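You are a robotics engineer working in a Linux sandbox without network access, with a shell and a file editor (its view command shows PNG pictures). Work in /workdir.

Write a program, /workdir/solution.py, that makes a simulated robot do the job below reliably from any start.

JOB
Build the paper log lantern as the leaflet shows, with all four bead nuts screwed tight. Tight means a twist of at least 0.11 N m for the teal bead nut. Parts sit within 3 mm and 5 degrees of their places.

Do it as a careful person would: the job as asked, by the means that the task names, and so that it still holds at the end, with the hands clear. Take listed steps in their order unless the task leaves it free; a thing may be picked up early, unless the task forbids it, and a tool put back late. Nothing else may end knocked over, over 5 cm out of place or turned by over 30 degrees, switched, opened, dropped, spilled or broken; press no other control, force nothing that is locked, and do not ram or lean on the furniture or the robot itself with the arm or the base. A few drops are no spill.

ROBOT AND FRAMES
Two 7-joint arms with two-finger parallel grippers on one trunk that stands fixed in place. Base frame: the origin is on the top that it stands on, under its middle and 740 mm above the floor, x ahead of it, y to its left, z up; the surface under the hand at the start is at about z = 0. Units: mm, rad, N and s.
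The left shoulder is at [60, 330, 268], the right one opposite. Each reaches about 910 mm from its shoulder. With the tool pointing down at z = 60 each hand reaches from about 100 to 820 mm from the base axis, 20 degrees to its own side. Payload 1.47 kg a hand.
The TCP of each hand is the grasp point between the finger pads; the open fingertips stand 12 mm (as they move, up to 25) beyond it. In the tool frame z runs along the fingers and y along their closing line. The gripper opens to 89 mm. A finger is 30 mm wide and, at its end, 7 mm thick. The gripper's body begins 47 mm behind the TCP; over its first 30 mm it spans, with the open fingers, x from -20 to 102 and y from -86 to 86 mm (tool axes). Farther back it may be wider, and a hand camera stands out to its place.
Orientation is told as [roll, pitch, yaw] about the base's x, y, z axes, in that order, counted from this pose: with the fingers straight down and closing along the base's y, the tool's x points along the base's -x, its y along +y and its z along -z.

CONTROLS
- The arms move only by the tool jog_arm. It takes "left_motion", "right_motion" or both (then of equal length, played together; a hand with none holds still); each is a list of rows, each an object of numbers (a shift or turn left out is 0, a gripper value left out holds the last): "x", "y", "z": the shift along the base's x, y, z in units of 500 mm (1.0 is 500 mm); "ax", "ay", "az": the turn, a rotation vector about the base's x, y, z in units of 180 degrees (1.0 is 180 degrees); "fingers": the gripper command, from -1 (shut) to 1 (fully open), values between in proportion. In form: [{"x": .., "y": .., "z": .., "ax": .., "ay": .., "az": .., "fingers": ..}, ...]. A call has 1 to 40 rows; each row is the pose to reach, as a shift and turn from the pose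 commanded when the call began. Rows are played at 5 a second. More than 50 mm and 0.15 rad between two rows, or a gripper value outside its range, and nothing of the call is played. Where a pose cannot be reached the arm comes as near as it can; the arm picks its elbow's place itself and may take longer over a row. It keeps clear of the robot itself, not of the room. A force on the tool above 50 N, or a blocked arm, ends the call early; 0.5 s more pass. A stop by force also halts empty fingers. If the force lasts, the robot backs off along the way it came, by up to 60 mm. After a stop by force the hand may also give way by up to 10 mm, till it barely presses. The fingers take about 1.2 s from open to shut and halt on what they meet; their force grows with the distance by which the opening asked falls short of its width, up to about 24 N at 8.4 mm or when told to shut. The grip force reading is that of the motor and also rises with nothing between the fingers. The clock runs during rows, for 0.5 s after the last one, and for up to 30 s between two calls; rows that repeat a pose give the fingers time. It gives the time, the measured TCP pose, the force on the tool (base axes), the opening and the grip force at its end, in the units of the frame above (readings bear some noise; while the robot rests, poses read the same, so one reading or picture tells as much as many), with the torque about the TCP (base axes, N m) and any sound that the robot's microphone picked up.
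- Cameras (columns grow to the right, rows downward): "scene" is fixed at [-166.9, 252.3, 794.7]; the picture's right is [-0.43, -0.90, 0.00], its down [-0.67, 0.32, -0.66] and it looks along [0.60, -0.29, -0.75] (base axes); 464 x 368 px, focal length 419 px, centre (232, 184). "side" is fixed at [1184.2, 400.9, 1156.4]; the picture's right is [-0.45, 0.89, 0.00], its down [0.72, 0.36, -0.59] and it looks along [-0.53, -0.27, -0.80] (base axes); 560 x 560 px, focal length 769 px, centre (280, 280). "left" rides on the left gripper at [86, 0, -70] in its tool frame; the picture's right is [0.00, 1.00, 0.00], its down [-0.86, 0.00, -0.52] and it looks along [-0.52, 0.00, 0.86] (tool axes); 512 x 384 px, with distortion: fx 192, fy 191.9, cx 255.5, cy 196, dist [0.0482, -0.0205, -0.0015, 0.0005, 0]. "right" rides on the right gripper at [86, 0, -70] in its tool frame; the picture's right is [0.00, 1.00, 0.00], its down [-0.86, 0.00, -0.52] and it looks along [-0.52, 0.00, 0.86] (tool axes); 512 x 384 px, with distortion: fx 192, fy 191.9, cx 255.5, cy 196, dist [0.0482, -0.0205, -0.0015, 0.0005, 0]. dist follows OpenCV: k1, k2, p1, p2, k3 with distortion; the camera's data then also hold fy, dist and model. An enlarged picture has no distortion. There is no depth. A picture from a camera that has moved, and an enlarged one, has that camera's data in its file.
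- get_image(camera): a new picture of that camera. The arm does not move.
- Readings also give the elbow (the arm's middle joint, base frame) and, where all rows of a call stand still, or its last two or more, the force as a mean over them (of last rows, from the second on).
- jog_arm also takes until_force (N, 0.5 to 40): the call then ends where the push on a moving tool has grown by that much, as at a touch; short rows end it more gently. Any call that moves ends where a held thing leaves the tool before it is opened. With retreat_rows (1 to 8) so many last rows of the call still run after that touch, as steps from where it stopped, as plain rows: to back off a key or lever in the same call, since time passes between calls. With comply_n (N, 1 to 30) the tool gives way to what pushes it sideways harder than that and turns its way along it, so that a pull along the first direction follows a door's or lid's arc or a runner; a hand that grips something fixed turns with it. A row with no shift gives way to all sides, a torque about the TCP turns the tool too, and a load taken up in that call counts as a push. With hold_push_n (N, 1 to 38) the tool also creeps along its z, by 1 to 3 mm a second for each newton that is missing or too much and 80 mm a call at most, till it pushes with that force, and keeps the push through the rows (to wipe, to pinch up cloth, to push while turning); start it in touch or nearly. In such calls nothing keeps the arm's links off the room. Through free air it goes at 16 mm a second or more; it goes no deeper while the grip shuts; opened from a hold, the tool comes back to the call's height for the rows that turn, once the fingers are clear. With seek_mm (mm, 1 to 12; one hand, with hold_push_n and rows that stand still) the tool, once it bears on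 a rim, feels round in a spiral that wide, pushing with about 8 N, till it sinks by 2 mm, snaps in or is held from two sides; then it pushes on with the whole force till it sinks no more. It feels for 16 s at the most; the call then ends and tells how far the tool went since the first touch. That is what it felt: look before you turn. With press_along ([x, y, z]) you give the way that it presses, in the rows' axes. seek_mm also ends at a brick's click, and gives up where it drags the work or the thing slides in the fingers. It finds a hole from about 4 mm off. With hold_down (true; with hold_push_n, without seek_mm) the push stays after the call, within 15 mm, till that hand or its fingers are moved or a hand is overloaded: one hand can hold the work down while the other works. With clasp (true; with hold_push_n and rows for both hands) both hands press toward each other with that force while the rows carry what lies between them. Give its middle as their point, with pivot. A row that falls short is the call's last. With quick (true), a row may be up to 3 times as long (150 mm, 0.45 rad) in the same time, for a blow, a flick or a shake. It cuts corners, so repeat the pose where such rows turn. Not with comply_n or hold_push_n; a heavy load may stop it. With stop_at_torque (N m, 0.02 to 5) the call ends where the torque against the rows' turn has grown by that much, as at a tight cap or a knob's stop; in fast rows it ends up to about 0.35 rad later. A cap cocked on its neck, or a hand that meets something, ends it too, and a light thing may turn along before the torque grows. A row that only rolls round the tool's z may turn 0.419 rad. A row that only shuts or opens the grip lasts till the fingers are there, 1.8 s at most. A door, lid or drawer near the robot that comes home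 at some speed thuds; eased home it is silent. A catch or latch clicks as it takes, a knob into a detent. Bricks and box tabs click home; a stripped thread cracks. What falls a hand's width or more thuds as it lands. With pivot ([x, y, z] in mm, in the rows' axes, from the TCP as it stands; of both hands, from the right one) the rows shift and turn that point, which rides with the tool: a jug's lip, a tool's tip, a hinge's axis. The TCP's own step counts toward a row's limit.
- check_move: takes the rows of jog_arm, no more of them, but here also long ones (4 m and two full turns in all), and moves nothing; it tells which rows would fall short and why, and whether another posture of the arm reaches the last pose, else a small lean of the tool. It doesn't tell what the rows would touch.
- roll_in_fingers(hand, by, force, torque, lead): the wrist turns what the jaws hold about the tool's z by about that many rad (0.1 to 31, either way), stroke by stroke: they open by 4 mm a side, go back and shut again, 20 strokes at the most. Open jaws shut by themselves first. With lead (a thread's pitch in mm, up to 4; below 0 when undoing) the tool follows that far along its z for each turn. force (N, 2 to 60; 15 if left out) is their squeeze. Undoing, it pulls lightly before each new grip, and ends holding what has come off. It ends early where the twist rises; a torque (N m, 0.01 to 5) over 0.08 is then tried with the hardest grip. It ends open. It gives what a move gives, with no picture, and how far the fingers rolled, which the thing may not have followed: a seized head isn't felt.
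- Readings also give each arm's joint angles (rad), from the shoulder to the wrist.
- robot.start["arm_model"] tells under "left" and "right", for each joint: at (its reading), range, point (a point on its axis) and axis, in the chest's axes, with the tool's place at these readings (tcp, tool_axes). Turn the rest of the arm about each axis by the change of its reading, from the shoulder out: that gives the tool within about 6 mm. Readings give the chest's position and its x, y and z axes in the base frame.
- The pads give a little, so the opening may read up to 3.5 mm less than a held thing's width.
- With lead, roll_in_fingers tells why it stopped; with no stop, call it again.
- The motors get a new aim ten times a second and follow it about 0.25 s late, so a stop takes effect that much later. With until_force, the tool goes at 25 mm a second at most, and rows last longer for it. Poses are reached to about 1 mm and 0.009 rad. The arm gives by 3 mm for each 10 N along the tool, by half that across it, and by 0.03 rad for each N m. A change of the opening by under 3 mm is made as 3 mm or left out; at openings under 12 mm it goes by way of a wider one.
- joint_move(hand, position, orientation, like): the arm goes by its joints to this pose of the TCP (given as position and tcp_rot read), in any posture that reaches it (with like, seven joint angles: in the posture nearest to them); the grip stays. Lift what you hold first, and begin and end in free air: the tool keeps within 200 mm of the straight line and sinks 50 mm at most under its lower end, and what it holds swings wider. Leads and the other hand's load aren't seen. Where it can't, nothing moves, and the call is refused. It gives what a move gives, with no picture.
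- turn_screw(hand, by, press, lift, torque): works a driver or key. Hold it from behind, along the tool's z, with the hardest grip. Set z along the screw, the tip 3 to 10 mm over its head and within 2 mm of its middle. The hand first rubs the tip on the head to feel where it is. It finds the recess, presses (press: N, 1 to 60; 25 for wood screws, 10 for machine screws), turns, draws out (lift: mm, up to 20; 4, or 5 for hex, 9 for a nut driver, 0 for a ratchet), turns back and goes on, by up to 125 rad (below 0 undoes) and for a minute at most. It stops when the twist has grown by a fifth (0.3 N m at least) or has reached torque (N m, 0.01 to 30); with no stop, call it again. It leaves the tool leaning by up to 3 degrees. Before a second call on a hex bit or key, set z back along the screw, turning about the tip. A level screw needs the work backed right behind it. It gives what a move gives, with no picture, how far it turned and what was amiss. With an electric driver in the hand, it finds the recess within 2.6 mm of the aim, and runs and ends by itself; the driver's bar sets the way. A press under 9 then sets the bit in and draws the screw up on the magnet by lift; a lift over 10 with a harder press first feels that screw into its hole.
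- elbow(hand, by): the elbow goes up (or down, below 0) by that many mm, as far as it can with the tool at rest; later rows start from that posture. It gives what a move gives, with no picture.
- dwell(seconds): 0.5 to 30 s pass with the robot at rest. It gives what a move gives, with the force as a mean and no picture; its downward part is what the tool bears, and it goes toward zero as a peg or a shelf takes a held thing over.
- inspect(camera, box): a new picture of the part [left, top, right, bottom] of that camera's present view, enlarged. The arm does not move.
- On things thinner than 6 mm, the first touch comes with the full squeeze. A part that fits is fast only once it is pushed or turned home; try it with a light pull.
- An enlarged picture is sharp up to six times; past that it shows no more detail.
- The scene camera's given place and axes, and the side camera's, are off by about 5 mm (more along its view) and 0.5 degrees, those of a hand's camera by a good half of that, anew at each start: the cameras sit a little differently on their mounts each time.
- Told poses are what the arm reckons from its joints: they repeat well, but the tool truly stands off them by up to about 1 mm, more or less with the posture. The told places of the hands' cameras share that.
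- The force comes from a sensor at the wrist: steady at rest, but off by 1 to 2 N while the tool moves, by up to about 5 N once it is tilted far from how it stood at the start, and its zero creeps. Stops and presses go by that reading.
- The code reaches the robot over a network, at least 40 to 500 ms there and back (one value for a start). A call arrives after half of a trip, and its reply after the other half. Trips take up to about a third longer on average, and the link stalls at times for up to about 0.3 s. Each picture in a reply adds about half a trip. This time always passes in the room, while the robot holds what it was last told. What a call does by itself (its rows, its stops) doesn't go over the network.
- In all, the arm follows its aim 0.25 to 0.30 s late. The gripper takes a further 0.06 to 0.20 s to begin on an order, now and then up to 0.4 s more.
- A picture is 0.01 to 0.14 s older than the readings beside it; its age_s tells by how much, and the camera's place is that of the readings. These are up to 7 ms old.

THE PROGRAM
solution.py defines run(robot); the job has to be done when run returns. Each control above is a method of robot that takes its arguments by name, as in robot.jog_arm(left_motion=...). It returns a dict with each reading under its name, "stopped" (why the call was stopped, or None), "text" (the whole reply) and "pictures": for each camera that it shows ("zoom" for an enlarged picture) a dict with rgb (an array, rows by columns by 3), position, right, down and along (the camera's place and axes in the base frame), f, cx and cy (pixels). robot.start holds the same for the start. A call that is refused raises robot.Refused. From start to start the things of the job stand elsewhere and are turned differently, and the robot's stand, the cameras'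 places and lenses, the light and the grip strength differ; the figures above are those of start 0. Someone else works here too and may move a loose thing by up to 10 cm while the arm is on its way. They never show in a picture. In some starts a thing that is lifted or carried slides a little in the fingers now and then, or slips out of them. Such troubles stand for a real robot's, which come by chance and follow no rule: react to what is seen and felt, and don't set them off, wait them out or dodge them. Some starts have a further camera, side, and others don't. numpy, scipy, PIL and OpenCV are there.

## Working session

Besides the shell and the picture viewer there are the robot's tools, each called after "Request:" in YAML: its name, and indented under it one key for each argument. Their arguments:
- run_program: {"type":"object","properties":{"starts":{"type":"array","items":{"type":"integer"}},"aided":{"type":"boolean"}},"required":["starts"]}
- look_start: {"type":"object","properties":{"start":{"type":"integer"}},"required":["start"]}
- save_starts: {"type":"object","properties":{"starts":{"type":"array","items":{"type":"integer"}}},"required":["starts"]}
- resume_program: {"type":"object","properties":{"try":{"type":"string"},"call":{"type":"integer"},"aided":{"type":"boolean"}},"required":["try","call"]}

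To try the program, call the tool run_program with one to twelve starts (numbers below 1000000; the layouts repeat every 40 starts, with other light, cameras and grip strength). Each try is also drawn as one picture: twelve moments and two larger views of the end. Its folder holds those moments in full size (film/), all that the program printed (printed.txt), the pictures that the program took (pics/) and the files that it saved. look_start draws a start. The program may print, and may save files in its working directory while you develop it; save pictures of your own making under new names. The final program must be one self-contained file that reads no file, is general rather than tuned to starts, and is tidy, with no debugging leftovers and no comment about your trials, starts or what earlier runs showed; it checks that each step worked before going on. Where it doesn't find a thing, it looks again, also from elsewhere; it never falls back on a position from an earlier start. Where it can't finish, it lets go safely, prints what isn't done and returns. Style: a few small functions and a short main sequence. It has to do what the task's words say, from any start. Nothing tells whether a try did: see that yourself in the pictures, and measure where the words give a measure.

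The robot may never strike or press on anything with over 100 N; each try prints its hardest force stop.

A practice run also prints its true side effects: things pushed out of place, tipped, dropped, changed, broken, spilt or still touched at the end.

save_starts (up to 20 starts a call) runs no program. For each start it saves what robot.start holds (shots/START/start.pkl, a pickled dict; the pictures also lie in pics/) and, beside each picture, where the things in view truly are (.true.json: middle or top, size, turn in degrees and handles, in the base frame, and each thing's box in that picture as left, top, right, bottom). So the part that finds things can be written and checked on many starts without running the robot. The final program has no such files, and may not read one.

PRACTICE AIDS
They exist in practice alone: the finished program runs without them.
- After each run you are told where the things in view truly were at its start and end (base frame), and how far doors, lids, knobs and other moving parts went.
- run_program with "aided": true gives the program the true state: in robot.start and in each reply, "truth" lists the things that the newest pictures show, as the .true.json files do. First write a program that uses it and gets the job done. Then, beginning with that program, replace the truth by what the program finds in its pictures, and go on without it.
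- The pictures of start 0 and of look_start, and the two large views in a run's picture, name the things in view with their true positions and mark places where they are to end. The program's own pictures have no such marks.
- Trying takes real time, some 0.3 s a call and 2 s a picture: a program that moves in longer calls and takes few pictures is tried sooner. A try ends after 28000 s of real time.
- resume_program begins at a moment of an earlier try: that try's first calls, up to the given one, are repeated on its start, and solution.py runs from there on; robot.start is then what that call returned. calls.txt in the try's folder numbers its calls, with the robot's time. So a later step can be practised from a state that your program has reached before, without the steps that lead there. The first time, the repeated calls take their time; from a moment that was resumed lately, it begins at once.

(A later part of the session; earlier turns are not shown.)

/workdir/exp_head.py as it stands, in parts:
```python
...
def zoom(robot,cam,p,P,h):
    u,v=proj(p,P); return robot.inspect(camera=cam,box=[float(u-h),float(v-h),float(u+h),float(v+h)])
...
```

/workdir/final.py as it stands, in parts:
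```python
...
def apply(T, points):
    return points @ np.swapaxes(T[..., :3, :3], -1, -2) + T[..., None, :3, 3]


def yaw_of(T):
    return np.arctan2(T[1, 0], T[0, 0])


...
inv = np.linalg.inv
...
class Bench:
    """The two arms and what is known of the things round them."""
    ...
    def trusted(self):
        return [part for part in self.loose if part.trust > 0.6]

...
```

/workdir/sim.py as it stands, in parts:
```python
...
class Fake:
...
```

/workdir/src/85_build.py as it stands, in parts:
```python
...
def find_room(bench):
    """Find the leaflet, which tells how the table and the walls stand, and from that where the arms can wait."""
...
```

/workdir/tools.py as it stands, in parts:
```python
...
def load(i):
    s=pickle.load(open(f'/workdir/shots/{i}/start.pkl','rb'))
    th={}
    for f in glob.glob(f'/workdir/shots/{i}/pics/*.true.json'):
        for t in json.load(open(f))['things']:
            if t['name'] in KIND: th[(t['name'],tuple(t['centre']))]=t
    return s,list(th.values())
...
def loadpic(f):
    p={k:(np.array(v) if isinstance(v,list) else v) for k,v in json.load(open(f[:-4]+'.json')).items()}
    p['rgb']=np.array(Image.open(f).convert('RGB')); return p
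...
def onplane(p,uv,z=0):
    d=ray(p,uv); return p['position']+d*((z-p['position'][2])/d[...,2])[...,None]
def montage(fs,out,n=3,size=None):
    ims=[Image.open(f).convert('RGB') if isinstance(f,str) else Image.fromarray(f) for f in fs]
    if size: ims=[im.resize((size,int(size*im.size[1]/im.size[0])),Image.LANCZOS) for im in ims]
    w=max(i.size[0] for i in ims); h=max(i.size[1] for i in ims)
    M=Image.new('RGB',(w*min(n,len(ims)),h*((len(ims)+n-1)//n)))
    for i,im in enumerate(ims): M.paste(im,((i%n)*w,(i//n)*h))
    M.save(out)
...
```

Request:
run_program:
  starts: [200,201,202,203,204,205,206,207,208,209,210,211]

```text
start 200: the program ran to its end; ended at 1146 s after 674 calls; force stops 0; side effects: none; picture: runs/044_start200/film.png
truly, at the start (base frame, mm): lantern base middle [436.0, 95.0, 48.0], turned -93.0 degrees; battery tea light middle [690.0, -94.0, 18.0], turned -56.0 degrees; red card shade middle [376.0, -111.0, 30.0], turned -133.0 degrees; gold paper log middle [564.0, 28.0, 8.0], turned -86.0 degrees; gold paper log middle [629.0, 29.0, 8.0], turned -91.0 degrees; brown paper log middle [330.0, 27.0, 8.0], turned -89.0 degrees; brown paper log middle [262.0, 27.0, 8.0], turned -63.0 degrees; gold paper log middle [686.0, 80.0, 8.0], turned -92.0 degrees; gold paper log middle [800.0, 130.0, 8.0], turned 32.0 degrees; brown paper log middle [286.0, -117.0, 8.0], turned -117.0 degrees; brown paper log middle [142.0, -10.0, 8.0], turned 153.0 degrees; lantern top frame middle [510.0, -139.0, 30.0], turned -76.0 degrees; teal bead nut middle [631.0, -76.0, 11.0], turned -13.0 degrees; teal bead nut middle [638.0, 140.0, 11.0], turned 149.0 degrees; teal bead nut middle [376.0, 204.0, 11.0], turned 128.0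 degrees; teal bead nut middle [98.0, -123.0, 11.0], turned 178.0 degrees
truly, at the end (base frame, mm): lantern base middle [441.0, 100.0, 48.0], turned -115.0 degrees; battery tea light middle [442.0, 101.0, 32.0], turned -52.0 degrees; red card shade middle [441.0, 100.0, 44.0], turned -143.0 degrees; gold paper log middle [399.0, 121.0, 22.0], turned -115.0 degrees; gold paper log middle [484.0, 81.0, 22.0], turned -115.0 degrees; brown paper log middle [421.0, 58.0, 38.0], turned -25.0 degrees; brown paper log middle [461.0, 143.0, 38.0], turned -25.0 degrees; gold paper log middle [399.0, 120.0, 54.0], turned -115.0 degrees; gold paper log middle [483.0, 81.0, 54.0], turned 65.0 degrees; brown paper log middle [421.0, 58.0, 70.0], turned -25.0 degrees; brown paper log middle [461.0, 143.0, 70.0], turned 155.0 degrees; lantern top frame middle [441.0, 101.0, 108.0], turned -115.0 degrees; teal bead nut middle [379.0, 78.0, 95.0], turned 50.0 degrees; teal bead nut middle [418.0, 163.0, 95.0], turned -148.0 degrees; teal bead nut middle [504.0, 123.0, 95.0], turned 85.0 degrees; teal bead nut middle [464.0, 38.0, 95.0], turned -162.0 degrees
trouble: the fingers did not shut on the bead nut
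the lantern is built

start 201: the program ran to its end; ended at 2018 s after 1003 calls; force stops 0; side effects: none; picture: runs/044_start201/film.png
truly, at the start (base frame, mm): lantern base middle [252.0, 265.0, 48.0], turned 79.0 degrees; battery tea light middle [348.0, 429.0, 18.0], turned -81.0 degrees; red card shade middle [230.0, 122.0, 30.0], turned 86.0 degrees; gold paper log middle [277.0, 372.0, 8.0], turned -4.0 degrees; gold paper log middle [234.0, 413.0, 8.0], turned 0.0 degrees; brown paper log middle [282.0, -45.0, 8.0], turned -73.0 degrees; brown paper log middle [327.0, 59.0, 8.0], turned 8.0 degrees; gold paper log middle [180.0, 491.0, 8.0], turned -22.0 degrees; gold paper log middle [237.0, 621.0, 8.0], turned -162.0 degrees; brown paper log middle [458.0, -98.0, 8.0], turned -136.0 degrees; brown paper log middle [73.0, 91.0, 8.0], turned -82.0 degrees; lantern top frame middle [415.0, 239.0, 30.0], turned -86.0 degrees; teal bead nut middle [489.0, 529.0, 11.0], turned 42.0 degrees; teal bead nut middle [449.0, 382.0, 11.0], turned -34.0 degrees; teal bead nut middle [354.0, -49.0, 11.0], turned 179.0 degrees; teal bead nut middle [426.0, 46.0, 11.0], turned -102.0 degrees
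truly, at the end (base frame, mm): lantern base middle [392.0, 640.0, 48.0], turned 154.0 degrees; battery tea light middle [392.0, 640.0, 32.0], turned -60.0 degrees; red card shade middle [393.0, 640.0, 44.0], turned -180.0 degrees; gold paper log middle [413.0, 682.0, 22.0], turned -26.0 degrees; gold paper log middle [373.0, 597.0, 54.0], turned -26.0 degrees; brown paper log middle [350.0, 660.0, 38.0], turned 65.0 degrees; brown paper log middle [434.0, 619.0, 70.0], turned -116.0 degrees; gold paper log middle [413.0, 683.0, 54.0], turned -26.0 degrees; gold paper log middle [371.0, 597.0, 22.0], turned 154.0 degrees; brown paper log middle [435.0, 619.0, 38.0], turned 64.0 degrees; lantern top frame middle [392.0, 639.0, 108.0], turned -26.0 degrees; teal bead nut middle [370.0, 703.0, 95.0], turned -14.0 degrees; teal bead nut middle [455.0, 662.0, 95.0], turned -49.0 degrees; teal bead nut middle [330.0, 618.0, 95.0], turned -45.0 degrees; teal bead nut middle [415.0, 577.0, 95.0], turned -45.0 degrees
trouble: the tea light is not in the fingers
trouble: the fingers did not shut on the gold log
trouble: the brown log does not go in
trouble: the hand did not get to its place (stopped in row 11 (left hand): the held thing left the tool; the commanded pose is now the measured one)
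trouble: the arm did not get to its place (stopped (left hand): the held thing left the tool; the commanded pose is now the measured one)
trouble: the base is not where it was seen
the lantern is built

start 202: the program ran to its end; ended at 1710 s after 936 calls; force stops 0; side effects: none; picture: runs/044_start202/film.png
truly, at the start (base frame, mm): lantern base middle [291.0, -268.0, 48.0], turned 39.0 degrees; battery tea light middle [30.0, -188.0, 18.0], turned -151.0 degrees; red card shade middle [583.0, -528.0, 30.0], turned -116.0 degrees; gold paper log middle [242.0, -76.0, 8.0], turned 44.0 degrees; gold paper log middle [158.0, -371.0, 8.0], turned -127.0 degrees; brown paper log middle [383.0, -383.0, 8.0], turned 68.0 degrees; brown paper log middle [353.0, -536.0, 8.0], turned 37.0 degrees; gold paper log middle [276.0, 53.0, 8.0], turned -123.0 degrees; gold paper log middle [125.0, -228.0, 8.0], turned 76.0 degrees; brown paper log middle [628.0, -396.0, 8.0], turned -139.0 degrees; brown paper log middle [488.0, -406.0, 8.0], turned 60.0 degrees; lantern top frame middle [441.0, -147.0, 30.0], turned -40.0 degrees; teal bead nut middle [178.0, -53.0, 11.0], turned -34.0 degrees; teal bead nut middle [308.0, -8.0, 11.0], turned 128.0 degrees; teal bead nut middle [588.0, -368.0, 11.0], turned 69.0 degrees; teal bead nut middle [481.0, -574.0, 11.0], turned 136.0 degrees
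truly, at the end (base frame, mm): lantern base middle [424.0, -727.0, 48.0], turned -48.0 degrees; red card shade middle [424.0, -727.0, 44.0], turned -163.0 degrees; gold paper log middle [389.0, -759.0, 22.0], turned -48.0 degrees; gold paper log middle [389.0, -759.0, 54.0], turned -48.0 degrees; brown paper log middle [455.0, -762.0, 70.0], turned 43.0 degrees; brown paper log middle [455.0, -762.0, 38.0], turned 42.0 degrees; gold paper log middle [458.0, -695.0, 22.0], turned 132.0 degrees; gold paper log middle [458.0, -695.0, 54.0], turned 132.0 degrees; brown paper log middle [392.0, -693.0, 70.0], turned -137.0 degrees; brown paper log middle [392.0, -693.0, 38.0], turned 42.0 degrees; lantern top frame middle [424.0, -727.0, 108.0], turned 132.0 degrees; teal bead nut middle [421.0, -794.0, 95.0], turned -177.0 degrees; teal bead nut middle [427.0, -661.0, 95.0], turned -12.0 degrees; teal bead nut middle [357.0, -724.0, 95.0], turned -17.0 degrees; teal bead nut middle [490.0, -730.0, 95.0], turned 129.0 degrees; leaflet middle [569.0, 16.0, 133.0], turned -44.0 degrees
trouble: the fingers did not shut on the tea light
trouble: the tea light is out of this hand's reach
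trouble: the arm did not get to its place (stopped (right hand): the held thing left the tool; the commanded pose is now the measured one)
trouble: the hand did not get to its place (stopped in row 6 (right hand): the held thing left the tool; the commanded pose is now the measured one)
trouble: the base is not where it was seen
trouble: the arm did not get to its place (stopped (right hand): the held thing left the tool; the commanded pose is now the measured one)
trouble: the bead nut lies otherwise than it seemed
the lantern is built

start 203: the program ran to its end; ended at 1231 s after 701 calls; force stops 0; side effects: none; picture: runs/044_start203/film.png
truly, at the start (base frame, mm): lantern base middle [450.0, 28.0, 48.0], turned 180.0 degrees; battery tea light middle [325.0, 8.0, 18.0], turned 31.0 degrees; red card shade middle [223.0, -78.0, 30.0], turned 164.0 degrees; gold paper log middle [605.0, 40.0, 8.0], turned 130.0 degrees; gold paper log middle [711.0, 216.0, 8.0], turned -179.0 degrees; brown paper log middle [509.0, 174.0, 8.0], turned -22.0 degrees; brown paper log middle [257.0, 174.0, 8.0], turned -55.0 degrees; gold paper log middle [636.0, -112.0, 8.0], turned 149.0 degrees; gold paper log middle [770.0, 74.0, 8.0], turned 34.0 degrees; brown paper log middle [194.0, -187.0, 8.0], turned 166.0 degrees; brown paper log middle [148.0, 127.0, 8.0], turned 68.0 degrees; lantern top frame middle [449.0, -142.0, 30.0], turned -179.0 degrees; teal bead nut middle [703.0, -196.0, 11.0], turned -173.0 degrees; teal bead nut middle [683.0, 16.0, 11.0], turned 179.0 degrees; teal bead nut middle [134.0, -66.0, 11.0], turned 17.0 degrees; teal bead nut middle [298.0, -64.0, 11.0], turned 167.0 degrees
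truly, at the end (base frame, mm): lantern base middle [432.0, 43.0, 48.0], turned 171.0 degrees; battery tea light middle [433.0, 43.0, 32.0], turned 9.0 degrees; red card shade middle [433.0, 43.0, 44.0], turned -164.0 degrees; gold paper log middle [425.0, -3.0, 22.0], turned 171.0 degrees; gold paper log middle [439.0, 90.0, 22.0], turned 171.0 degrees; brown paper log middle [479.0, 36.0, 38.0], turned -99.0 degrees; brown paper log middle [386.0, 51.0, 70.0], turned -99.0 degrees; gold paper log middle [439.0, 89.0, 54.0], turned 171.0 degrees; gold paper log middle [426.0, -3.0, 54.0], turned -9.0 degrees; brown paper log middle [386.0, 50.0, 38.0], turned -99.0 degrees; brown paper log middle [478.0, 36.0, 70.0], turned 81.0 degrees; lantern top frame middle [433.0, 44.0, 108.0], turned 171.0 degrees; teal bead nut middle [486.0, 82.0, 95.0], turned -70.0 degrees; teal bead nut middle [472.0, -11.0, 95.0], turned 148.0 degrees; teal bead nut middle [393.0, 97.0, 95.0], turned 111.0 degrees; teal bead nut middle [379.0, 4.0, 95.0], turned 126.0 degrees
trouble: the fingers did not shut on the tea light
the lantern is built

start 204: the program ran to its end; ended at 1256 s after 749 calls; force stops 0; side effects: none; picture: runs/044_start204/film.png
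truly, at the start (base frame, mm): lantern base middle [439.0, 31.0, 48.0], turned -178.0 degrees; battery tea light middle [845.0, -92.0, 18.0], turned -49.0 degrees; red card shade middle [302.0, -91.0, 30.0], turned -82.0 degrees; gold paper log middle [747.0, 155.0, 8.0], turned 146.0 degrees; gold paper log middle [671.0, -116.0, 8.0], turned 178.0 degrees; brown paper log middle [110.0, -127.0, 8.0], turned -34.0 degrees; brown paper log middle [292.0, 138.0, 8.0], turned -125.0 degrees; gold paper log middle [520.0, 208.0, 8.0], turned -60.0 degrees; gold paper log middle [762.0, -17.0, 8.0], turned -180.0 degrees; brown paper log middle [266.0, -1.0, 8.0], turned -29.0 degrees; brown paper log middle [287.0, -159.0, 8.0], turned 175.0 degrees; lantern top frame middle [478.0, -126.0, 30.0], turned -179.0 degrees; teal bead nut middle [549.0, 41.0, 11.0], turned 154.0 degrees; teal bead nut middle [649.0, -34.0, 11.0], turned -148.0 degrees; teal bead nut middle [168.0, -14.0, 11.0], turned -33.0 degrees; teal bead nut middle [179.0, 117.0, 11.0], turned 174.0 degrees
truly, at the end (base frame, mm): lantern base middle [435.0, 29.0, 48.0], turned 173.0 degrees; red card shade middle [435.0, 28.0, 44.0], turned -44.0 degrees; gold paper log middle [441.0, 75.0, 54.0], turned 172.0 degrees; gold paper log middle [428.0, -18.0, 22.0], turned 172.0 degrees; brown paper log middle [481.0, 23.0, 70.0], turned 82.0 degrees; brown paper log middle [388.0, 35.0, 38.0], turned -97.0 degrees; gold paper log middle [440.0, 75.0, 22.0], turned -7.0 degrees; gold paper log middle [429.0, -18.0, 54.0], turned 172.0 degrees; brown paper log middle [481.0, 22.0, 38.0], turned -97.0 degrees; brown paper log middle [388.0, 35.0, 70.0], turned -97.0 degrees; lantern top frame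 middle [435.0, 29.0, 108.0], turned 173.0 degrees; teal bead nut middle [394.0, 81.0, 95.0], turned 168.0 degrees; teal bead nut middle [382.0, -12.0, 95.0], turned 170.0 degrees; teal bead nut middle [487.0, 69.0, 95.0], turned -17.0 degrees; teal bead nut middle [475.0, -24.0, 95.0], turned 165.0 degrees; leaflet middle [436.0, -326.0, 133.0], turned -176.0 degrees
trouble: the fingers did not shut on the gold log
trouble: the arm did not get to its place (stopped (left hand): the held thing left the tool; the commanded pose is now the measured one)
the lantern is built

start 205: the program ran to its end; ended at 1301 s after 701 calls; force stops 0; side effects: none; picture: runs/044_start205/film.png
truly, at the start (base frame, mm): lantern base middle [303.0, 203.0, 48.0], turned 59.0 degrees; battery tea light middle [549.0, 267.0, 18.0], turned -68.0 degrees; red card shade middle [277.0, -61.0, 30.0], turned 40.0 degrees; gold paper log middle [364.0, 339.0, 8.0], turned -35.0 degrees; gold paper log middle [610.0, 413.0, 8.0], turned -45.0 degrees; brown paper log middle [254.0, 46.0, 8.0], turned -41.0 degrees; brown paper log middle [62.0, 208.0, 8.0], turned 27.0 degrees; gold paper log middle [647.0, 245.0, 8.0], turned 47.0 degrees; gold paper log middle [445.0, 328.0, 8.0], turned 136.0 degrees; brown paper log middle [111.0, 110.0, 8.0], turned 13.0 degrees; brown paper log middle [156.0, -42.0, 8.0], turned -55.0 degrees; lantern top frame middle [414.0, 81.0, 30.0], turned -135.0 degrees; teal bead nut middle [476.0, 235.0, 11.0], turned 163.0 degrees; teal bead nut middle [488.0, 398.0, 11.0], turned -135.0 degrees; teal bead nut middle [230.0, -10.0, 11.0], turned -24.0 degrees; teal bead nut middle [60.0, -64.0, 11.0], turned 53.0 degrees
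truly, at the end (base frame, mm): lantern base middle [295.0, 198.0, 48.0], turned 54.0 degrees; battery tea light middle [295.0, 197.0, 32.0], turned -89.0 degrees; red card shade middle [295.0, 198.0, 44.0], turned 64.0 degrees; gold paper log middle [332.0, 171.0, 54.0], turned -126.0 degrees; gold paper log middle [257.0, 225.0, 22.0], turned -126.0 degrees; brown paper log middle [321.0, 235.0, 38.0], turned -36.0 degrees; brown paper log middle [322.0, 236.0, 70.0], turned -36.0 degrees; gold paper log middle [333.0, 170.0, 22.0], turned 54.0 degrees; gold paper log middle [257.0, 225.0, 54.0], turned 55.0 degrees; brown paper log middle [267.0, 160.0, 70.0], turned -36.0 degrees; brown paper log middle [267.0, 159.0, 38.0], turned -35.0 degrees; lantern top frame middle [294.0, 198.0, 108.0], turned -126.0 degrees; teal bead nut middle [305.0, 132.0, 95.0], turned -122.0 degrees; teal bead nut middle [229.0, 187.0, 95.0], turned 170.0 degrees; teal bead nut middle [284.0, 263.0, 95.0], turned 18.0 degrees; teal bead nut middle [360.0, 208.0, 95.0], turned 115.0 degrees
the lantern is built

start 206: the program ran to its end; ended at 1277 s after 722 calls; force stops 0; side effects: none; picture: runs/044_start206/film.png
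truly, at the start (base frame, mm): lantern base middle [477.0, 58.0, 48.0], turned -22.0 degrees; battery tea light middle [759.0, -22.0, 18.0], turned -134.0 degrees; red card shade middle [160.0, -265.0, 30.0], turned 165.0 degrees; gold paper log middle [268.0, -127.0, 8.0], turned 18.0 degrees; gold paper log middle [626.0, 11.0, 8.0], turned 96.0 degrees; brown paper log middle [299.0, 164.0, 8.0], turned 43.0 degrees; brown paper log middle [287.0, 73.0, 8.0], turned 14.0 degrees; gold paper log middle [615.0, -178.0, 8.0], turned -15.0 degrees; gold paper log middle [678.0, 145.0, 8.0], turned -153.0 degrees; brown paper log middle [274.0, -41.0, 8.0], turned 31.0 degrees; brown paper log middle [123.0, 134.0, 8.0], turned -94.0 degrees; lantern top frame middle [455.0, -161.0, 30.0], turned -6.0 degrees; teal bead nut middle [686.0, -45.0, 11.0], turned 179.0 degrees; teal bead nut middle [592.0, -94.0, 11.0], turned -93.0 degrees; teal bead nut middle [309.0, -205.0, 11.0], turned -30.0 degrees; teal bead nut middle [258.0, -238.0, 11.0], turned 131.0 degrees
truly, at the end (base frame, mm): lantern base middle [478.0, 57.0, 48.0], turned -27.0 degrees; battery tea light middle [478.0, 58.0, 32.0], turned -56.0 degrees; red card shade middle [479.0, 57.0, 44.0], turned -160.0 degrees; gold paper log middle [456.0, 16.0, 54.0], turned -27.0 degrees; gold paper log middle [457.0, 15.0, 22.0], turned -27.0 degrees; brown paper log middle [520.0, 36.0, 70.0], turned 64.0 degrees; brown paper log middle [436.0, 78.0, 38.0], turned 63.0 degrees; gold paper log middle [499.0, 99.0, 54.0], turned -26.0 degrees; gold paper log middle [499.0, 100.0, 22.0], turned 153.0 degrees; brown paper log middle [520.0, 36.0, 38.0], turned 63.0 degrees; brown paper log middle [436.0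, 79.0, 70.0], turned -117.0 degrees; lantern top frame middle [478.0, 57.0, 108.0], turned -26.0 degrees; teal bead nut middle [541.0, 78.0, 95.0], turned 129.0 degrees; teal bead nut middle [415.0, 37.0, 95.0], turned 33.0 degrees; teal bead nut middle [457.0, 120.0, 95.0], turned -8.0 degrees; teal bead nut middle [499.0, -6.0, 95.0], turned -137.0 degrees
trouble: the fingers did not shut on the tea light
the lantern is built

start 207: the program ran to its end; ended at 1815 s after 961 calls; force stops 0; side effects: none; picture: runs/044_start207/film.png
truly, at the start (base frame, mm): lantern base middle [235.0, 388.0, 48.0], turned -18.0 degrees; battery tea light middle [471.0, 236.0, 18.0], turned -39.0 degrees; red card shade middle [266.0, -48.0, 30.0], turned 151.0 degrees; gold paper log middle [650.0, 299.0, 8.0], turned 58.0 degrees; gold paper log middle [467.0, 370.0, 8.0], turned 116.0 degrees; brown paper log middle [224.0, 182.0, 8.0], turned -41.0 degrees; brown paper log middle [266.0, 63.0, 8.0], turned -135.0 degrees; gold paper log middle [481.0, 578.0, 8.0], turned 96.0 degrees; gold paper log middle [360.0, 512.0, 8.0], turned -50.0 degrees; brown paper log middle [192.0, 140.0, 8.0], turned -40.0 degrees; brown paper log middle [72.0, 182.0, 8.0], turned 40.0 degrees; lantern top frame middle [414.0, 152.0, 30.0], turned -135.0 degrees; teal bead nut middle [359.0, 256.0, 11.0], turned -49.0 degrees; teal bead nut middle [520.0, 418.0, 11.0], turned 48.0 degrees; teal bead nut middle [339.0, 48.0, 11.0], turned 99.0 degrees; teal bead nut middle [103.0, -3.0, 11.0], turned -164.0 degrees
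truly, at the end (base frame, mm): lantern base middle [633.0, 519.0, 48.0], turned -34.0 degrees; battery tea light middle [634.0, 518.0, 32.0], turned -13.0 degrees; red card shade middle [633.0, 519.0, 44.0], turned -140.0 degrees; gold paper log middle [606.0, 480.0, 22.0], turned 145.0 degrees; gold paper log middle [660.0, 559.0, 22.0], turned 146.0 degrees; brown paper log middle [594.0, 546.0, 38.0], turned 56.0 degrees; brown paper log middle [672.0, 493.0, 38.0], turned -124.0 degrees; gold paper log middle [607.0, 481.0, 54.0], turned 146.0 degrees; gold paper log middle [660.0, 558.0, 54.0], turned -35.0 degrees; brown paper log middle [672.0, 493.0, 70.0], turned 55.0 degrees; brown paper log middle [594.0, 546.0, 70.0], turned 56.0 degrees; lantern top frame middle [632.0, 519.0, 108.0], turned -34.0 degrees; teal bead nut middle [699.0, 531.0, 95.0], turned -58.0 degrees; teal bead nut middle [568.0, 507.0, 95.0], turned -29.0 degrees; teal bead nut middle [646.0, 454.0, 95.0], turned -95.0 degrees; teal bead nut middle [621.0, 584.0, 95.0], turned -43.0 degrees
trouble: the brown log is out of this hand's reach
trouble: the arm did not get to its place (stopped (left hand): the held thing left the tool; the commanded pose is now the measured one)
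trouble: the brown log lies otherwise than it seemed
trouble: the arm did not get to its place (stopped (left hand): the held thing left the tool; the commanded pose is now the measured one)
trouble: the bead nut lies otherwise than it seemed
trouble: the bead nut lies otherwise than it seemed
trouble: the bead nut lies otherwise than it seemed
trouble: joint_move was refused: it found no way there; nothing moved
trouble: the bead nut lies otherwise than it seemed
the lantern is built

start 208: the program ran to its end; ended at 1187 s after 706 calls; force stops 0; side effects: none; picture: runs/044_start208/film.png
truly, at the start (base frame, mm): lantern base middle [272.0, -150.0, 48.0], turned -90.0 degrees; battery tea light middle [146.0, -118.0, 18.0], turned -28.0 degrees; red card shade middle [557.0, -455.0, 30.0], turned 6.0 degrees; gold paper log middle [320.0, 2.0, 8.0], turned 77.0 degrees; gold paper log middle [414.0, 105.0, 8.0], turned -106.0 degrees; brown paper log middle [276.0, -506.0, 8.0], turned -176.0 degrees; brown paper log middle [296.0, -306.0, 8.0], turned 17.0 degrees; gold paper log middle [197.0, 39.0, 8.0], turned -89.0 degrees; gold paper log middle [517.0, 74.0, 8.0], turned 87.0 degrees; brown paper log middle [234.0, -375.0, 8.0], turned 5.0 degrees; brown paper log middle [225.0, -434.0, 8.0], turned -16.0 degrees; lantern top frame middle [437.0, -87.0, 30.0], turned 7.0 degrees; teal bead nut middle [256.0, 116.0, 11.0], turned 90.0 degrees; teal bead nut middle [138.0, 52.0, 11.0], turned 113.0 degrees; teal bead nut middle [366.0, -406.0, 11.0], turned -24.0 degrees; teal bead nut middle [491.0, -314.0, 11.0], turned -53.0 degrees
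truly, at the end (base frame, mm): lantern base middle [265.0, -148.0, 48.0], turned -87.0 degrees; battery tea light middle [266.0, -148.0, 32.0], turned -10.0 degrees; red card shade middle [266.0, -148.0, 44.0], turned 38.0 degrees; gold paper log middle [312.0, -146.0, 54.0], turned -87.0 degrees; gold paper log middle [218.0, -151.0, 54.0], turned 93.0 degrees; brown paper log middle [267.0, -195.0, 38.0], turned -177.0 degrees; brown paper log middle [263.0, -101.0, 38.0], turned 3.0 degrees; gold paper log middle [218.0, -151.0, 22.0], turned -87.0 degrees; gold paper log middle [312.0, -145.0, 22.0], turned 93.0 degrees; brown paper log middle [268.0, -194.0, 70.0], turned 3.0 degrees; brown paper log middle [263.0, -101.0, 70.0], turned 3.0 degrees; lantern top frame middle [265.0, -147.0, 108.0], turned 93.0 degrees; teal bead nut middle [216.0, -103.0, 95.0], turned 64.0 degrees; teal bead nut middle [221.0, -197.0, 95.0], turned 59.0 degrees; teal bead nut middle [310.0, -99.0, 95.0], turned 23.0 degrees; teal bead nut middle [315.0, -192.0, 95.0], turned -42.0 degrees
the lantern is built

start 209: the program ran to its end; ended at 1248 s after 689 calls; force stops 0; side effects: none; picture: runs/044_start209/film.png
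truly, at the start (base frame, mm): lantern base middle [321.0, 268.0, 48.0], turned -136.0 degrees; battery tea light middle [520.0, 463.0, 18.0], turned -21.0 degrees; red card shade middle [122.0, -53.0, 30.0], turned 67.0 degrees; gold paper log middle [400.0, 342.0, 8.0], turned -43.0 degrees; gold paper log middle [416.0, 390.0, 8.0], turned -46.0 degrees; brown paper log middle [196.0, 137.0, 8.0], turned -51.0 degrees; brown paper log middle [247.0, -82.0, 8.0], turned -127.0 degrees; gold paper log middle [432.0, 457.0, 8.0], turned 132.0 degrees; gold paper log middle [544.0, 205.0, 8.0], turned -88.0 degrees; brown paper log middle [251.0, 398.0, 8.0], turned -122.0 degrees; brown paper log middle [41.0, 155.0, 8.0], turned -163.0 degrees; lantern top frame middle [433.0, 119.0, 30.0], turned -36.0 degrees; teal bead nut middle [584.0, 299.0, 11.0], turned -71.0 degrees; teal bead nut middle [494.0, 297.0, 11.0], turned -160.0 degrees; teal bead nut middle [333.0, 60.0, 11.0], turned -69.0 degrees; teal bead nut middle [202.0, 20.0, 11.0], turned 123.0 degrees
truly, at the end (base frame, mm): lantern base middle [318.0, 285.0, 48.0], turned -155.0 degrees; battery tea light middle [319.0, 285.0, 32.0], turned -85.0 degrees; red card shade middle [319.0, 285.0, 44.0], turned 92.0 degrees; gold paper log middle [338.0, 243.0, 54.0], turned -155.0 degrees; gold paper log middle [299.0, 328.0, 54.0], turned -155.0 degrees; brown paper log middle [361.0, 305.0, 38.0], turned -64.0 degrees; brown paper log middle [276.0, 265.0, 38.0], turned -65.0 degrees; gold paper log middle [298.0, 328.0, 22.0], turned 25.0 degrees; gold paper log middle [339.0, 242.0, 22.0], turned -155.0 degrees; brown paper log middle [361.0, 305.0, 70.0], turned 115.0 degrees; brown paper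 log middle [276.0, 265.0, 70.0], turned 115.0 degrees; lantern top frame middle [319.0, 286.0, 108.0], turned 25.0 degrees; teal bead nut middle [296.0, 223.0, 95.0], turned -131.0 degrees; teal bead nut middle [256.0, 308.0, 95.0], turned 153.0 degrees; teal bead nut middle [341.0, 348.0, 95.0], turned -53.0 degrees; teal bead nut middle [381.0, 263.0, 95.0], turned 171.0 degrees
the lantern is built

start 210: the program ran to its end; ended at 1343 s after 717 calls; force stops 0; side effects: none; picture: runs/044_start210/film.png
truly, at the start (base frame, mm): lantern base middle [460.0, 74.0, 48.0], turned -162.0 degrees; battery tea light middle [523.0, -56.0, 18.0], turned 2.0 degrees; red card shade middle [112.0, -49.0, 30.0], turned 5.0 degrees; gold paper log middle [588.0, 165.0, 8.0], turned -85.0 degrees; gold paper log middle [753.0, -120.0, 8.0], turned -15.0 degrees; brown paper log middle [324.0, -131.0, 8.0], turned -83.0 degrees; brown paper log middle [321.0, 28.0, 8.0], turned -94.0 degrees; gold paper log middle [631.0, 20.0, 8.0], turned -40.0 degrees; gold paper log middle [786.0, 4.0, 8.0], turned -56.0 degrees; brown paper log middle [263.0, -50.0, 8.0], turned -77.0 degrees; brown paper log middle [170.0, 122.0, 8.0], turned -24.0 degrees; lantern top frame middle [445.0, -179.0, 30.0], turned 0.0 degrees; teal bead nut middle [603.0, -138.0, 11.0], turned -61.0 degrees; teal bead nut middle [631.0, -216.0, 11.0], turned 99.0 degrees; teal bead nut middle [205.0, -100.0, 11.0], turned 42.0 degrees; teal bead nut middle [273.0, 87.0, 11.0], turned 58.0 degrees
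truly, at the end (base frame, mm): lantern base middle [450.0, 79.0, 48.0], turned 179.0 degrees; battery tea light middle [451.0, 78.0, 32.0], turned 0.0 degrees; red card shade middle [451.0, 78.0, 44.0], turned 64.0 degrees; gold paper log middle [450.0, 32.0, 22.0], turned 179.0 degrees; gold paper log middle [451.0, 125.0, 54.0], turned -1.0 degrees; brown paper log middle [404.0, 80.0, 70.0], turned -91.0 degrees; brown paper log middle [497.0, 77.0, 38.0], turned -90.0 degrees; gold paper log middle [451.0, 126.0, 22.0], turned -1.0 degrees; gold paper log middle [450.0, 32.0, 54.0], turned 179.0 degrees; brown paper log middle [404.0, 80.0, 38.0], turned -91.0 degrees; brown paper log middle [497.0, 78.0, 70.0], turned -91.0 degrees; lantern top frame middle [451.0, 79.0, 108.0], turned -1.0 degrees; teal bead nut middle [403.0, 32.0, 95.0], turned -67.0 degrees; teal bead nut middle [498.0, 125.0, 95.0], turned 178.0 degrees; teal bead nut middle [497.0, 31.0, 95.0], turned 145.0 degrees; teal bead nut middle [404.0, 126.0, 95.0], turned 5.0 degrees
the lantern is built

start 211: the program ran to its end; ended at 1521 s after 802 calls; force stops 0; side effects: none; picture: runs/044_start211/film.png
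truly, at the start (base frame, mm): lantern base middle [222.0, -121.0, 48.0], turned -93.0 degrees; battery tea light middle [367.0, -234.0, 18.0], turned 85.0 degrees; red card shade middle [443.0, -234.0, 30.0], turned -74.0 degrees; gold paper log middle [219.0, 29.0, 8.0], turned -4.0 degrees; gold paper log middle [301.0, 106.0, 8.0], turned -31.0 degrees; brown paper log middle [236.0, -224.0, 8.0], turned 3.0 degrees; brown paper log middle [226.0, -270.0, 8.0], turned 0.0 degrees; gold paper log middle [70.0, 152.0, 8.0], turned -86.0 degrees; gold paper log middle [433.0, 83.0, 8.0], turned -76.0 degrees; brown paper log middle [409.0, -356.0, 8.0], turned -32.0 degrees; brown paper log middle [178.0, -455.0, 8.0], turned 145.0 degrees; lantern top frame middle [385.0, -100.0, 30.0], turned -90.0 degrees; teal bead nut middle [388.0, 213.0, 11.0], turned -120.0 degrees; teal bead nut middle [140.0, 197.0, 11.0], turned -153.0 degrees; teal bead nut middle [192.0, -337.0, 11.0], turned -31.0 degrees; teal bead nut middle [285.0, -328.0, 11.0], turned 111.0 degrees
truly, at the end (base frame, mm): lantern base middle [219.0, -122.0, 48.0], turned -100.0 degrees; battery tea light middle [219.0, -122.0, 32.0], turned 121.0 degrees; red card shade middle [219.0, -122.0, 44.0], turned -39.0 degrees; gold paper log middle [172.0, -113.0, 54.0], turned -100.0 degrees; gold paper log middle [265.0, -130.0, 22.0], turned -100.0 degrees; brown paper log middle [227.0, -75.0, 70.0], turned -10.0 degrees; brown paper log middle [228.0, -76.0, 38.0], turned -9.0 degrees; gold paper log middle [265.0, -130.0, 54.0], turned -100.0 degrees; gold paper log middle [173.0, -113.0, 22.0], turned -100.0 degrees; brown paper log middle [211.0, -169.0, 38.0], turned -10.0 degrees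; brown paper log middle [210.0, -168.0, 70.0], turned 170.0 degrees; lantern top frame middle [218.0, -122.0, 108.0], turned -100.0 degrees; teal bead nut middle [181.0, -68.0, 95.0], turned 53.0 degrees; teal bead nut middle [273.0, -84.0, 95.0], turned -57.0 degrees; teal bead nut middle [165.0, -160.0, 95.0], turned -52.0 degrees; teal bead nut middle [257.0, -176.0, 95.0], turned 150.0 degrees
the lantern is built
```

```bash
cd /workdir; cut -c1-200 t29.out | grep -v -E " OK " | head -5; wc -l t29.out; python - <<'E'
from tools import *
ims=[]
for s in (201,202,204):
    fs=sorted(glob.glob(f'runs/044_start{s}/pics/*zoom.png'),key=lambda f:int(f.split('/')[-1].split('_')[0]))
    print(s,len(fs),fs[-2:]); ims.append(fs[-2])
    print(sorted(glob.glob(f'runs/044_start{s}/film/*'))[-4:])
montage(ims,'m.png',3,520)
E
```

```text
2008 leaf 6.8 [-3.  3.] -1 ph [('brown', 0.2, [104.0, -290.0]), ('light', 0.3, [-592.0, -1.0]), ('light', 0.2, [-593.0, 39.0]), ('light', 0.2, [-593.0, 79.0]), ('gold', 0.4, [-219.0, -47.0]), ('light'
40 t29.out
201 114 ['runs/044_start201/pics/1062_zoom.png', 'runs/044_start201/pics/1063_zoom.png']
['runs/044_start201/film/08_1162s.png', 'runs/044_start201/film/09_1401s.png', 'runs/044_start201/film/10_1724s.png', 'runs/044_start201/film/11_2018s.png']
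202 107 ['runs/044_start202/pics/993_zoom.png', 'runs/044_start202/pics/994_zoom.png']
['runs/044_start202/film/08_1001s.png', 'runs/044_start202/film/09_1173s.png', 'runs/044_start202/film/10_1446s.png', 'runs/044_start202/film/11_1710s.png']
204 89 ['runs/044_start204/pics/803_zoom.png', 'runs/044_start204/pics/804_zoom.png']
['runs/044_start204/film/08_773s.png', 'runs/044_start204/film/09_904s.png', 'runs/044_start204/film/10_1113s.png', 'runs/044_start204/film/11_1256s.png']
```

View /workdir/m.png

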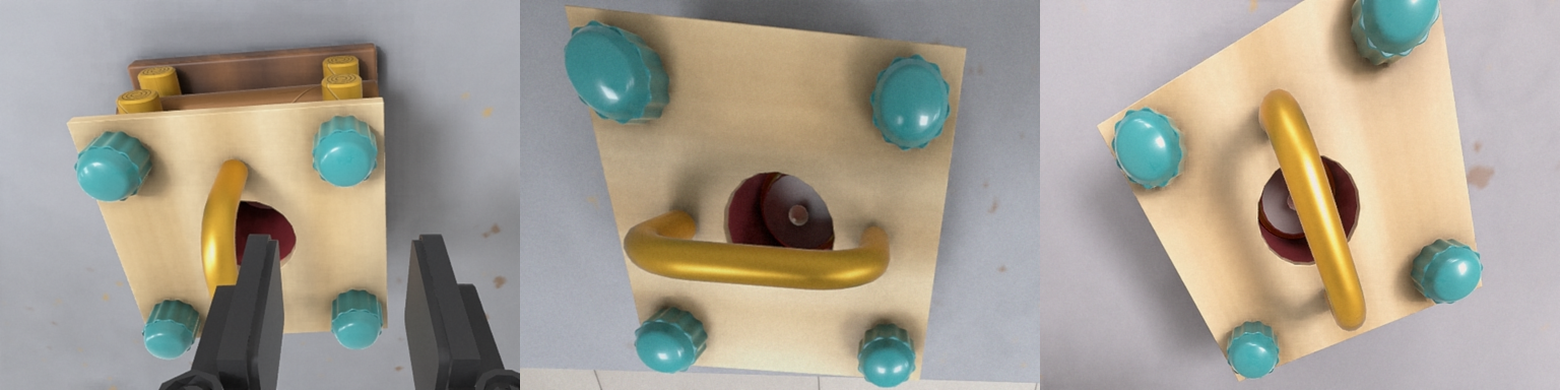

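View /workdir/runs/044_start201/film.png

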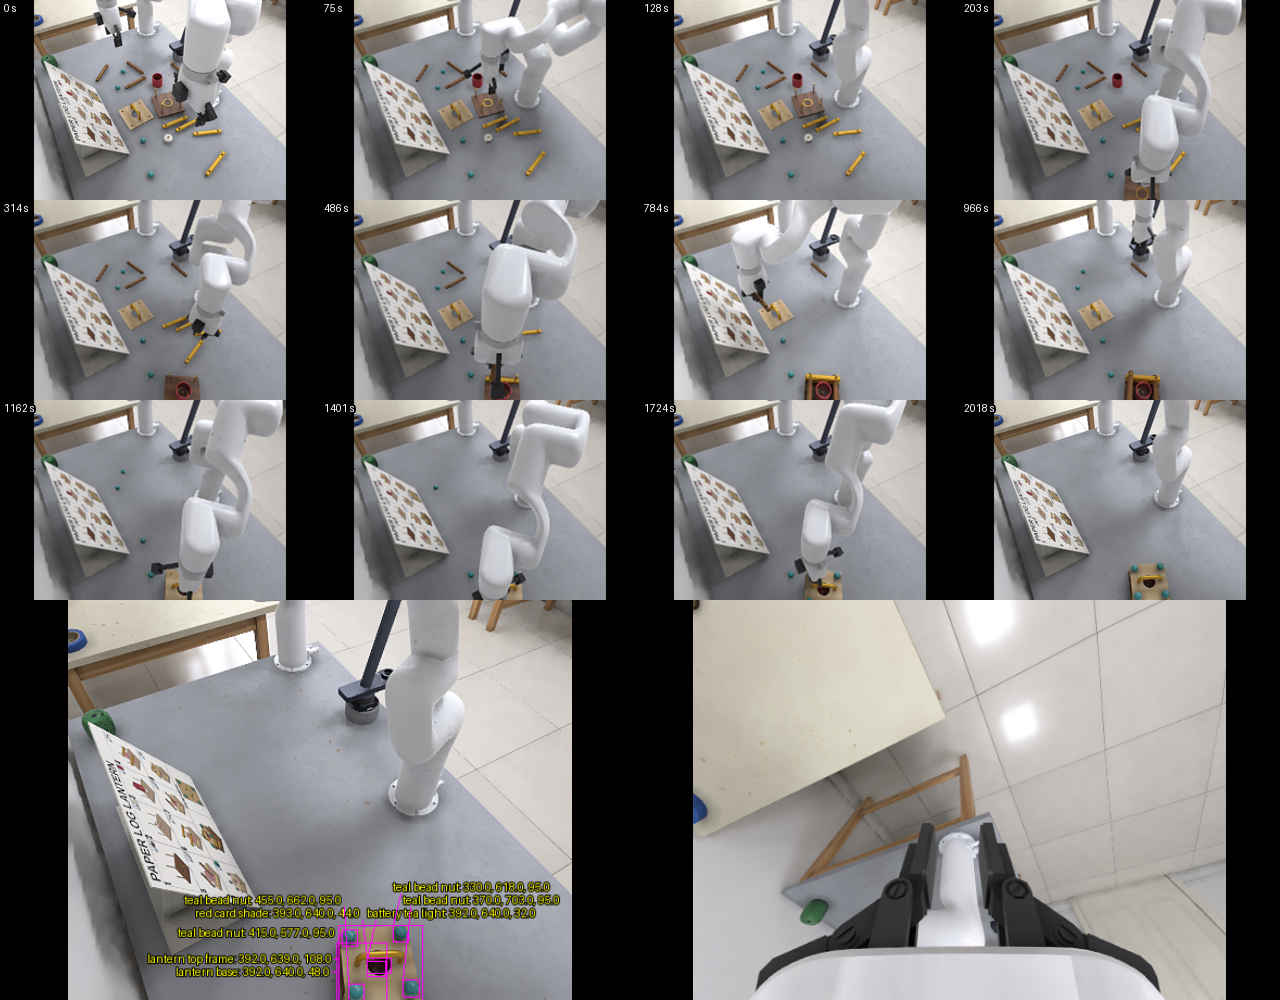

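```bash
cd /workdir && python - <<'E'
from tools import *; from dbg import *
g=src(); globals().update({k:v for k,v in g.items() if k not in('print','__builtins__')})
L=pickle.load(open('leaf.pkl','rb'))
p=loadpic('runs/044_start202/pics/993_zoom.png'); h,w=p['rgb'].shape[:2]; k=w/520
P=onplane(p,np.array([[20*k,369*k],[500*k,381*k]])); print(apply(inv(L[2]),P).round(), apply(inv(L[2]),np.array([[424,-727,0.]])).round())
for s,xy in((1,(392,640)),(7,(633,519)),(38,(397,-719)),(33,(480,507)),(23,(244,-20))): print(s,apply(inv(L[s]),np.array([[*xy,0.]])).round())
fs=sorted(glob.glob('runs/044_start201/pics/*zoom.png'),key=lambda f:int(f.split('/')[-1].split('_')[0]))
T={int(l.split()[0]):float(l.split()[1]) for l in open('runs/044_start201/calls.txt') if l[0].isdigit()}
print([(int(f.split('/')[-1].split('_')[0]),int(T.get(int(f.split('/')[-1].split('_')[0]),0))) for f in fs[20:80]])
E
```

```text
[[ 221. -655.    0.]
 [ 560. -651.    0.]] [[ 419. -535.    0.]]
1 [[-436. -130.    0.]]
7 [[-426. -235.    0.]]
38 [[ 440. -537.    0.]]
33 [[-258. -329.    0.]]
23 [[ 229. -323.    0.]]
[(151, 350), (166, 383), (175, 405), (176, 407), (185, 423), (186, 424), (193, 441), (211, 472), (220, 489), (221, 490), (230, 508), (231, 508), (240, 525), (260, 563), (261, 563), (269, 581), (270, 581), (285, 616), (301, 650), (302, 651), (311, 669), (312, 670), (318, 682), (337, 726), (345, 740), (346, 742), (355, 761), (356, 764), (362, 774), (379, 806), (388, 821), (389, 823), (398, 838), (399, 841), (406, 852), (418, 881), (419, 883), (429, 907), (430, 908), (441, 930), (442, 931), (452, 959), (453, 961), (465, 986), (478, 1022), (488, 1042), (489, 1044), (497, 1060), (498, 1062), (510, 1082), (532, 1124), (544, 1146), (545, 1147), (553, 1162), (554, 1164), (561, 1177), (570, 1193), (571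, 1194), (585, 1216), (595, 1237)]
```

```bash
cd /workdir && python - <<'E'
from tools import *
montage([f'runs/044_start201/pics/{n}_zoom.png' for n in (406,418,419,429,430,441,442,453,497,498,510,553)],'m.png',4,390)
E
```

```text
(no output)
```

View /workdir/m.png

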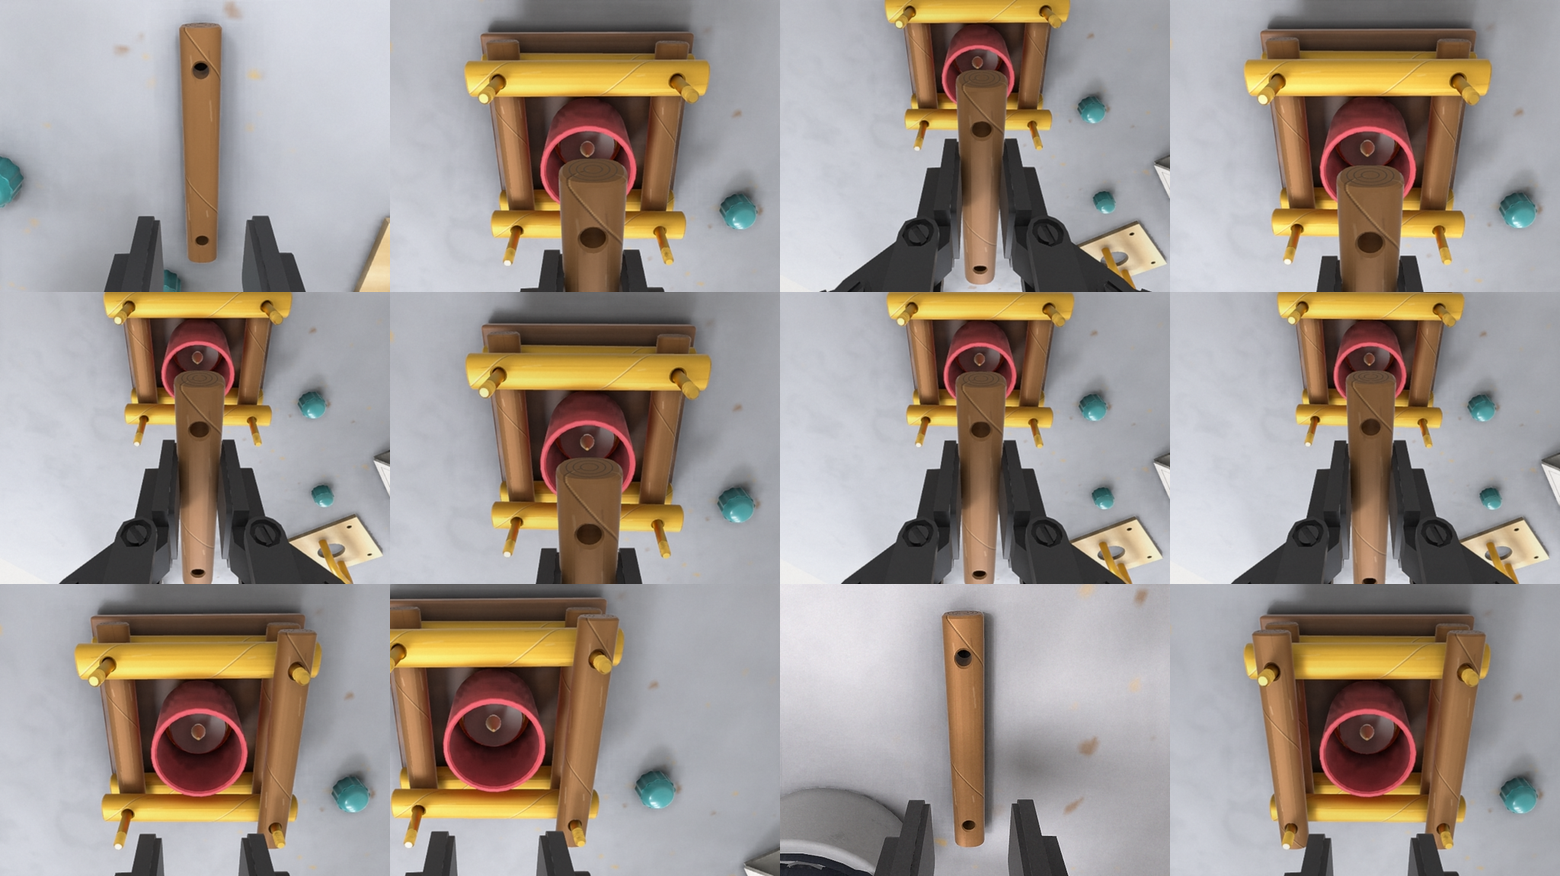

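```bash
cd /workdir && python - <<'E'
from tools import *
fs=sorted(glob.glob('runs/044_start207/pics/*zoom.png'),key=lambda f:int(f.split('/')[-1].split('_')[0]))
out=[]
for f in fs:
    p=loadpic(f); im=p['rgb'].astype(int); teal=((im[...,1]-im[...,0])>40).mean()
    if teal>0.08 and p['position'][2]<200: out.append(f)
print([f.split('/')[-1][:4] for f in out]); montage(out,'m.png',6,260)
E
```

```text
['524_', '551_', '636_', '643_', '741_', '748_', '758_', '786_', '794_', '819_', '915_', '930_']
```

View /workdir/m.png

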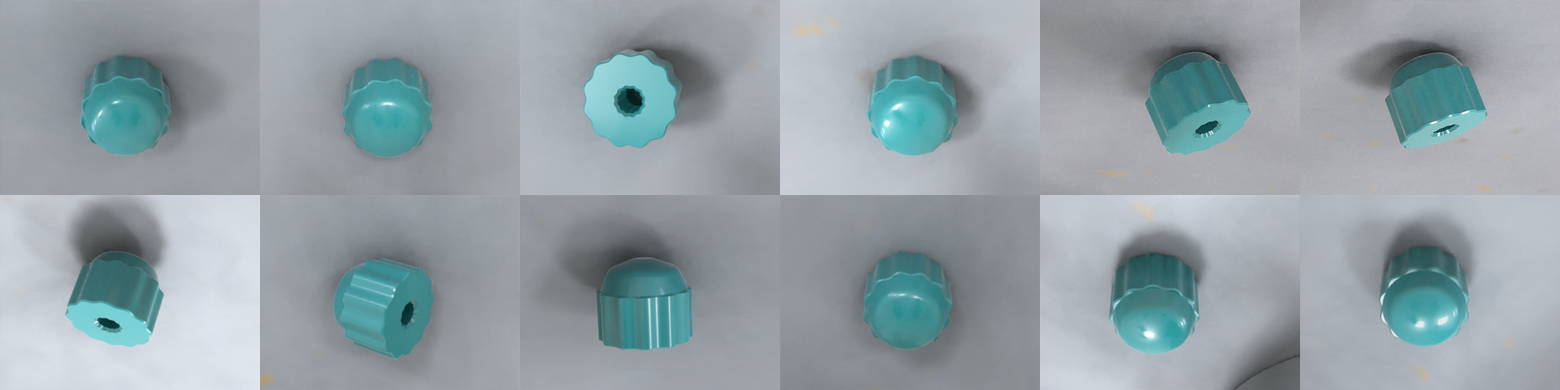

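```bash
cd /workdir && cat > t44.py <<'E'
from sim import *
from multiprocessing import Pool
def one(i):
    s,th=load(i); s['pictures'].pop('side',None); f=Fake(s); b=f.b=Bench(f); f.get_image=lambda camera:s
    sc=[]; g['LOG_']=lambda *a: sc.append(a[1]) if a[0]=='leaflet' else None
    try: find_room(b)
    except Trouble as e: return i,sc[0],999,999,0
    d=inv(L[i%40])@b.leaflet
    return i,sc[0],np.hypot(*d[:2,3]),abs(np.degrees(yaw_of(d))),len(b.trusted())
if __name__=='__main__':
    R=np.array(Pool(2).map(one,sorted(int(d[6:]) for d in glob.glob('shots/*')))); np.set_printoptions(suppress=True)
    print(len(R)); print(R[R[:,1].argsort()[:5]].round(1)); print(R[(-R[:,2]).argsort()[:5]].round(1)); print(R[(-R[:,3]).argsort()[:3]].round(1))
E
time python t44.py
```

```text
Still running in the background as job /tmp/bash_jobs.1000/79c5a475a0e2 (pid 15161).
```

```bash
cat /tmp/bash_jobs.1000/79c5a475a0e2/stdout /tmp/bash_jobs.1000/79c5a475a0e2/stderr | tail -22
```

```text
122
[[ 179.     2.9   26.4    1.5   11. ]
 [   3.     3.1   14.3    1.4   12. ]
 [ 188.     3.7   11.3    4.4   11. ]
 [  79.     4.1    5.4    0.8   11. ]
 [2032.     4.2   10.5    0.4   13. ]]
[[ 179.     2.9   26.4    1.5   11. ]
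 [2030.     6.1   22.1    2.6   14. ]
 [2009.     5.1   20.     4.4   11. ]
 [ 190.     4.2   19.1    2.6   14. ]
 [ 169.     6.1   18.9    3.9   14. ]]
[[ 188.     3.7   11.3    4.4   11. ]
 [2009.     5.1   20.     4.4   11. ]
 [ 169.     6.1   18.9    3.9   14. ]]

real	14m56.982s
user	27m7.998s
sys	0m0.953s
```

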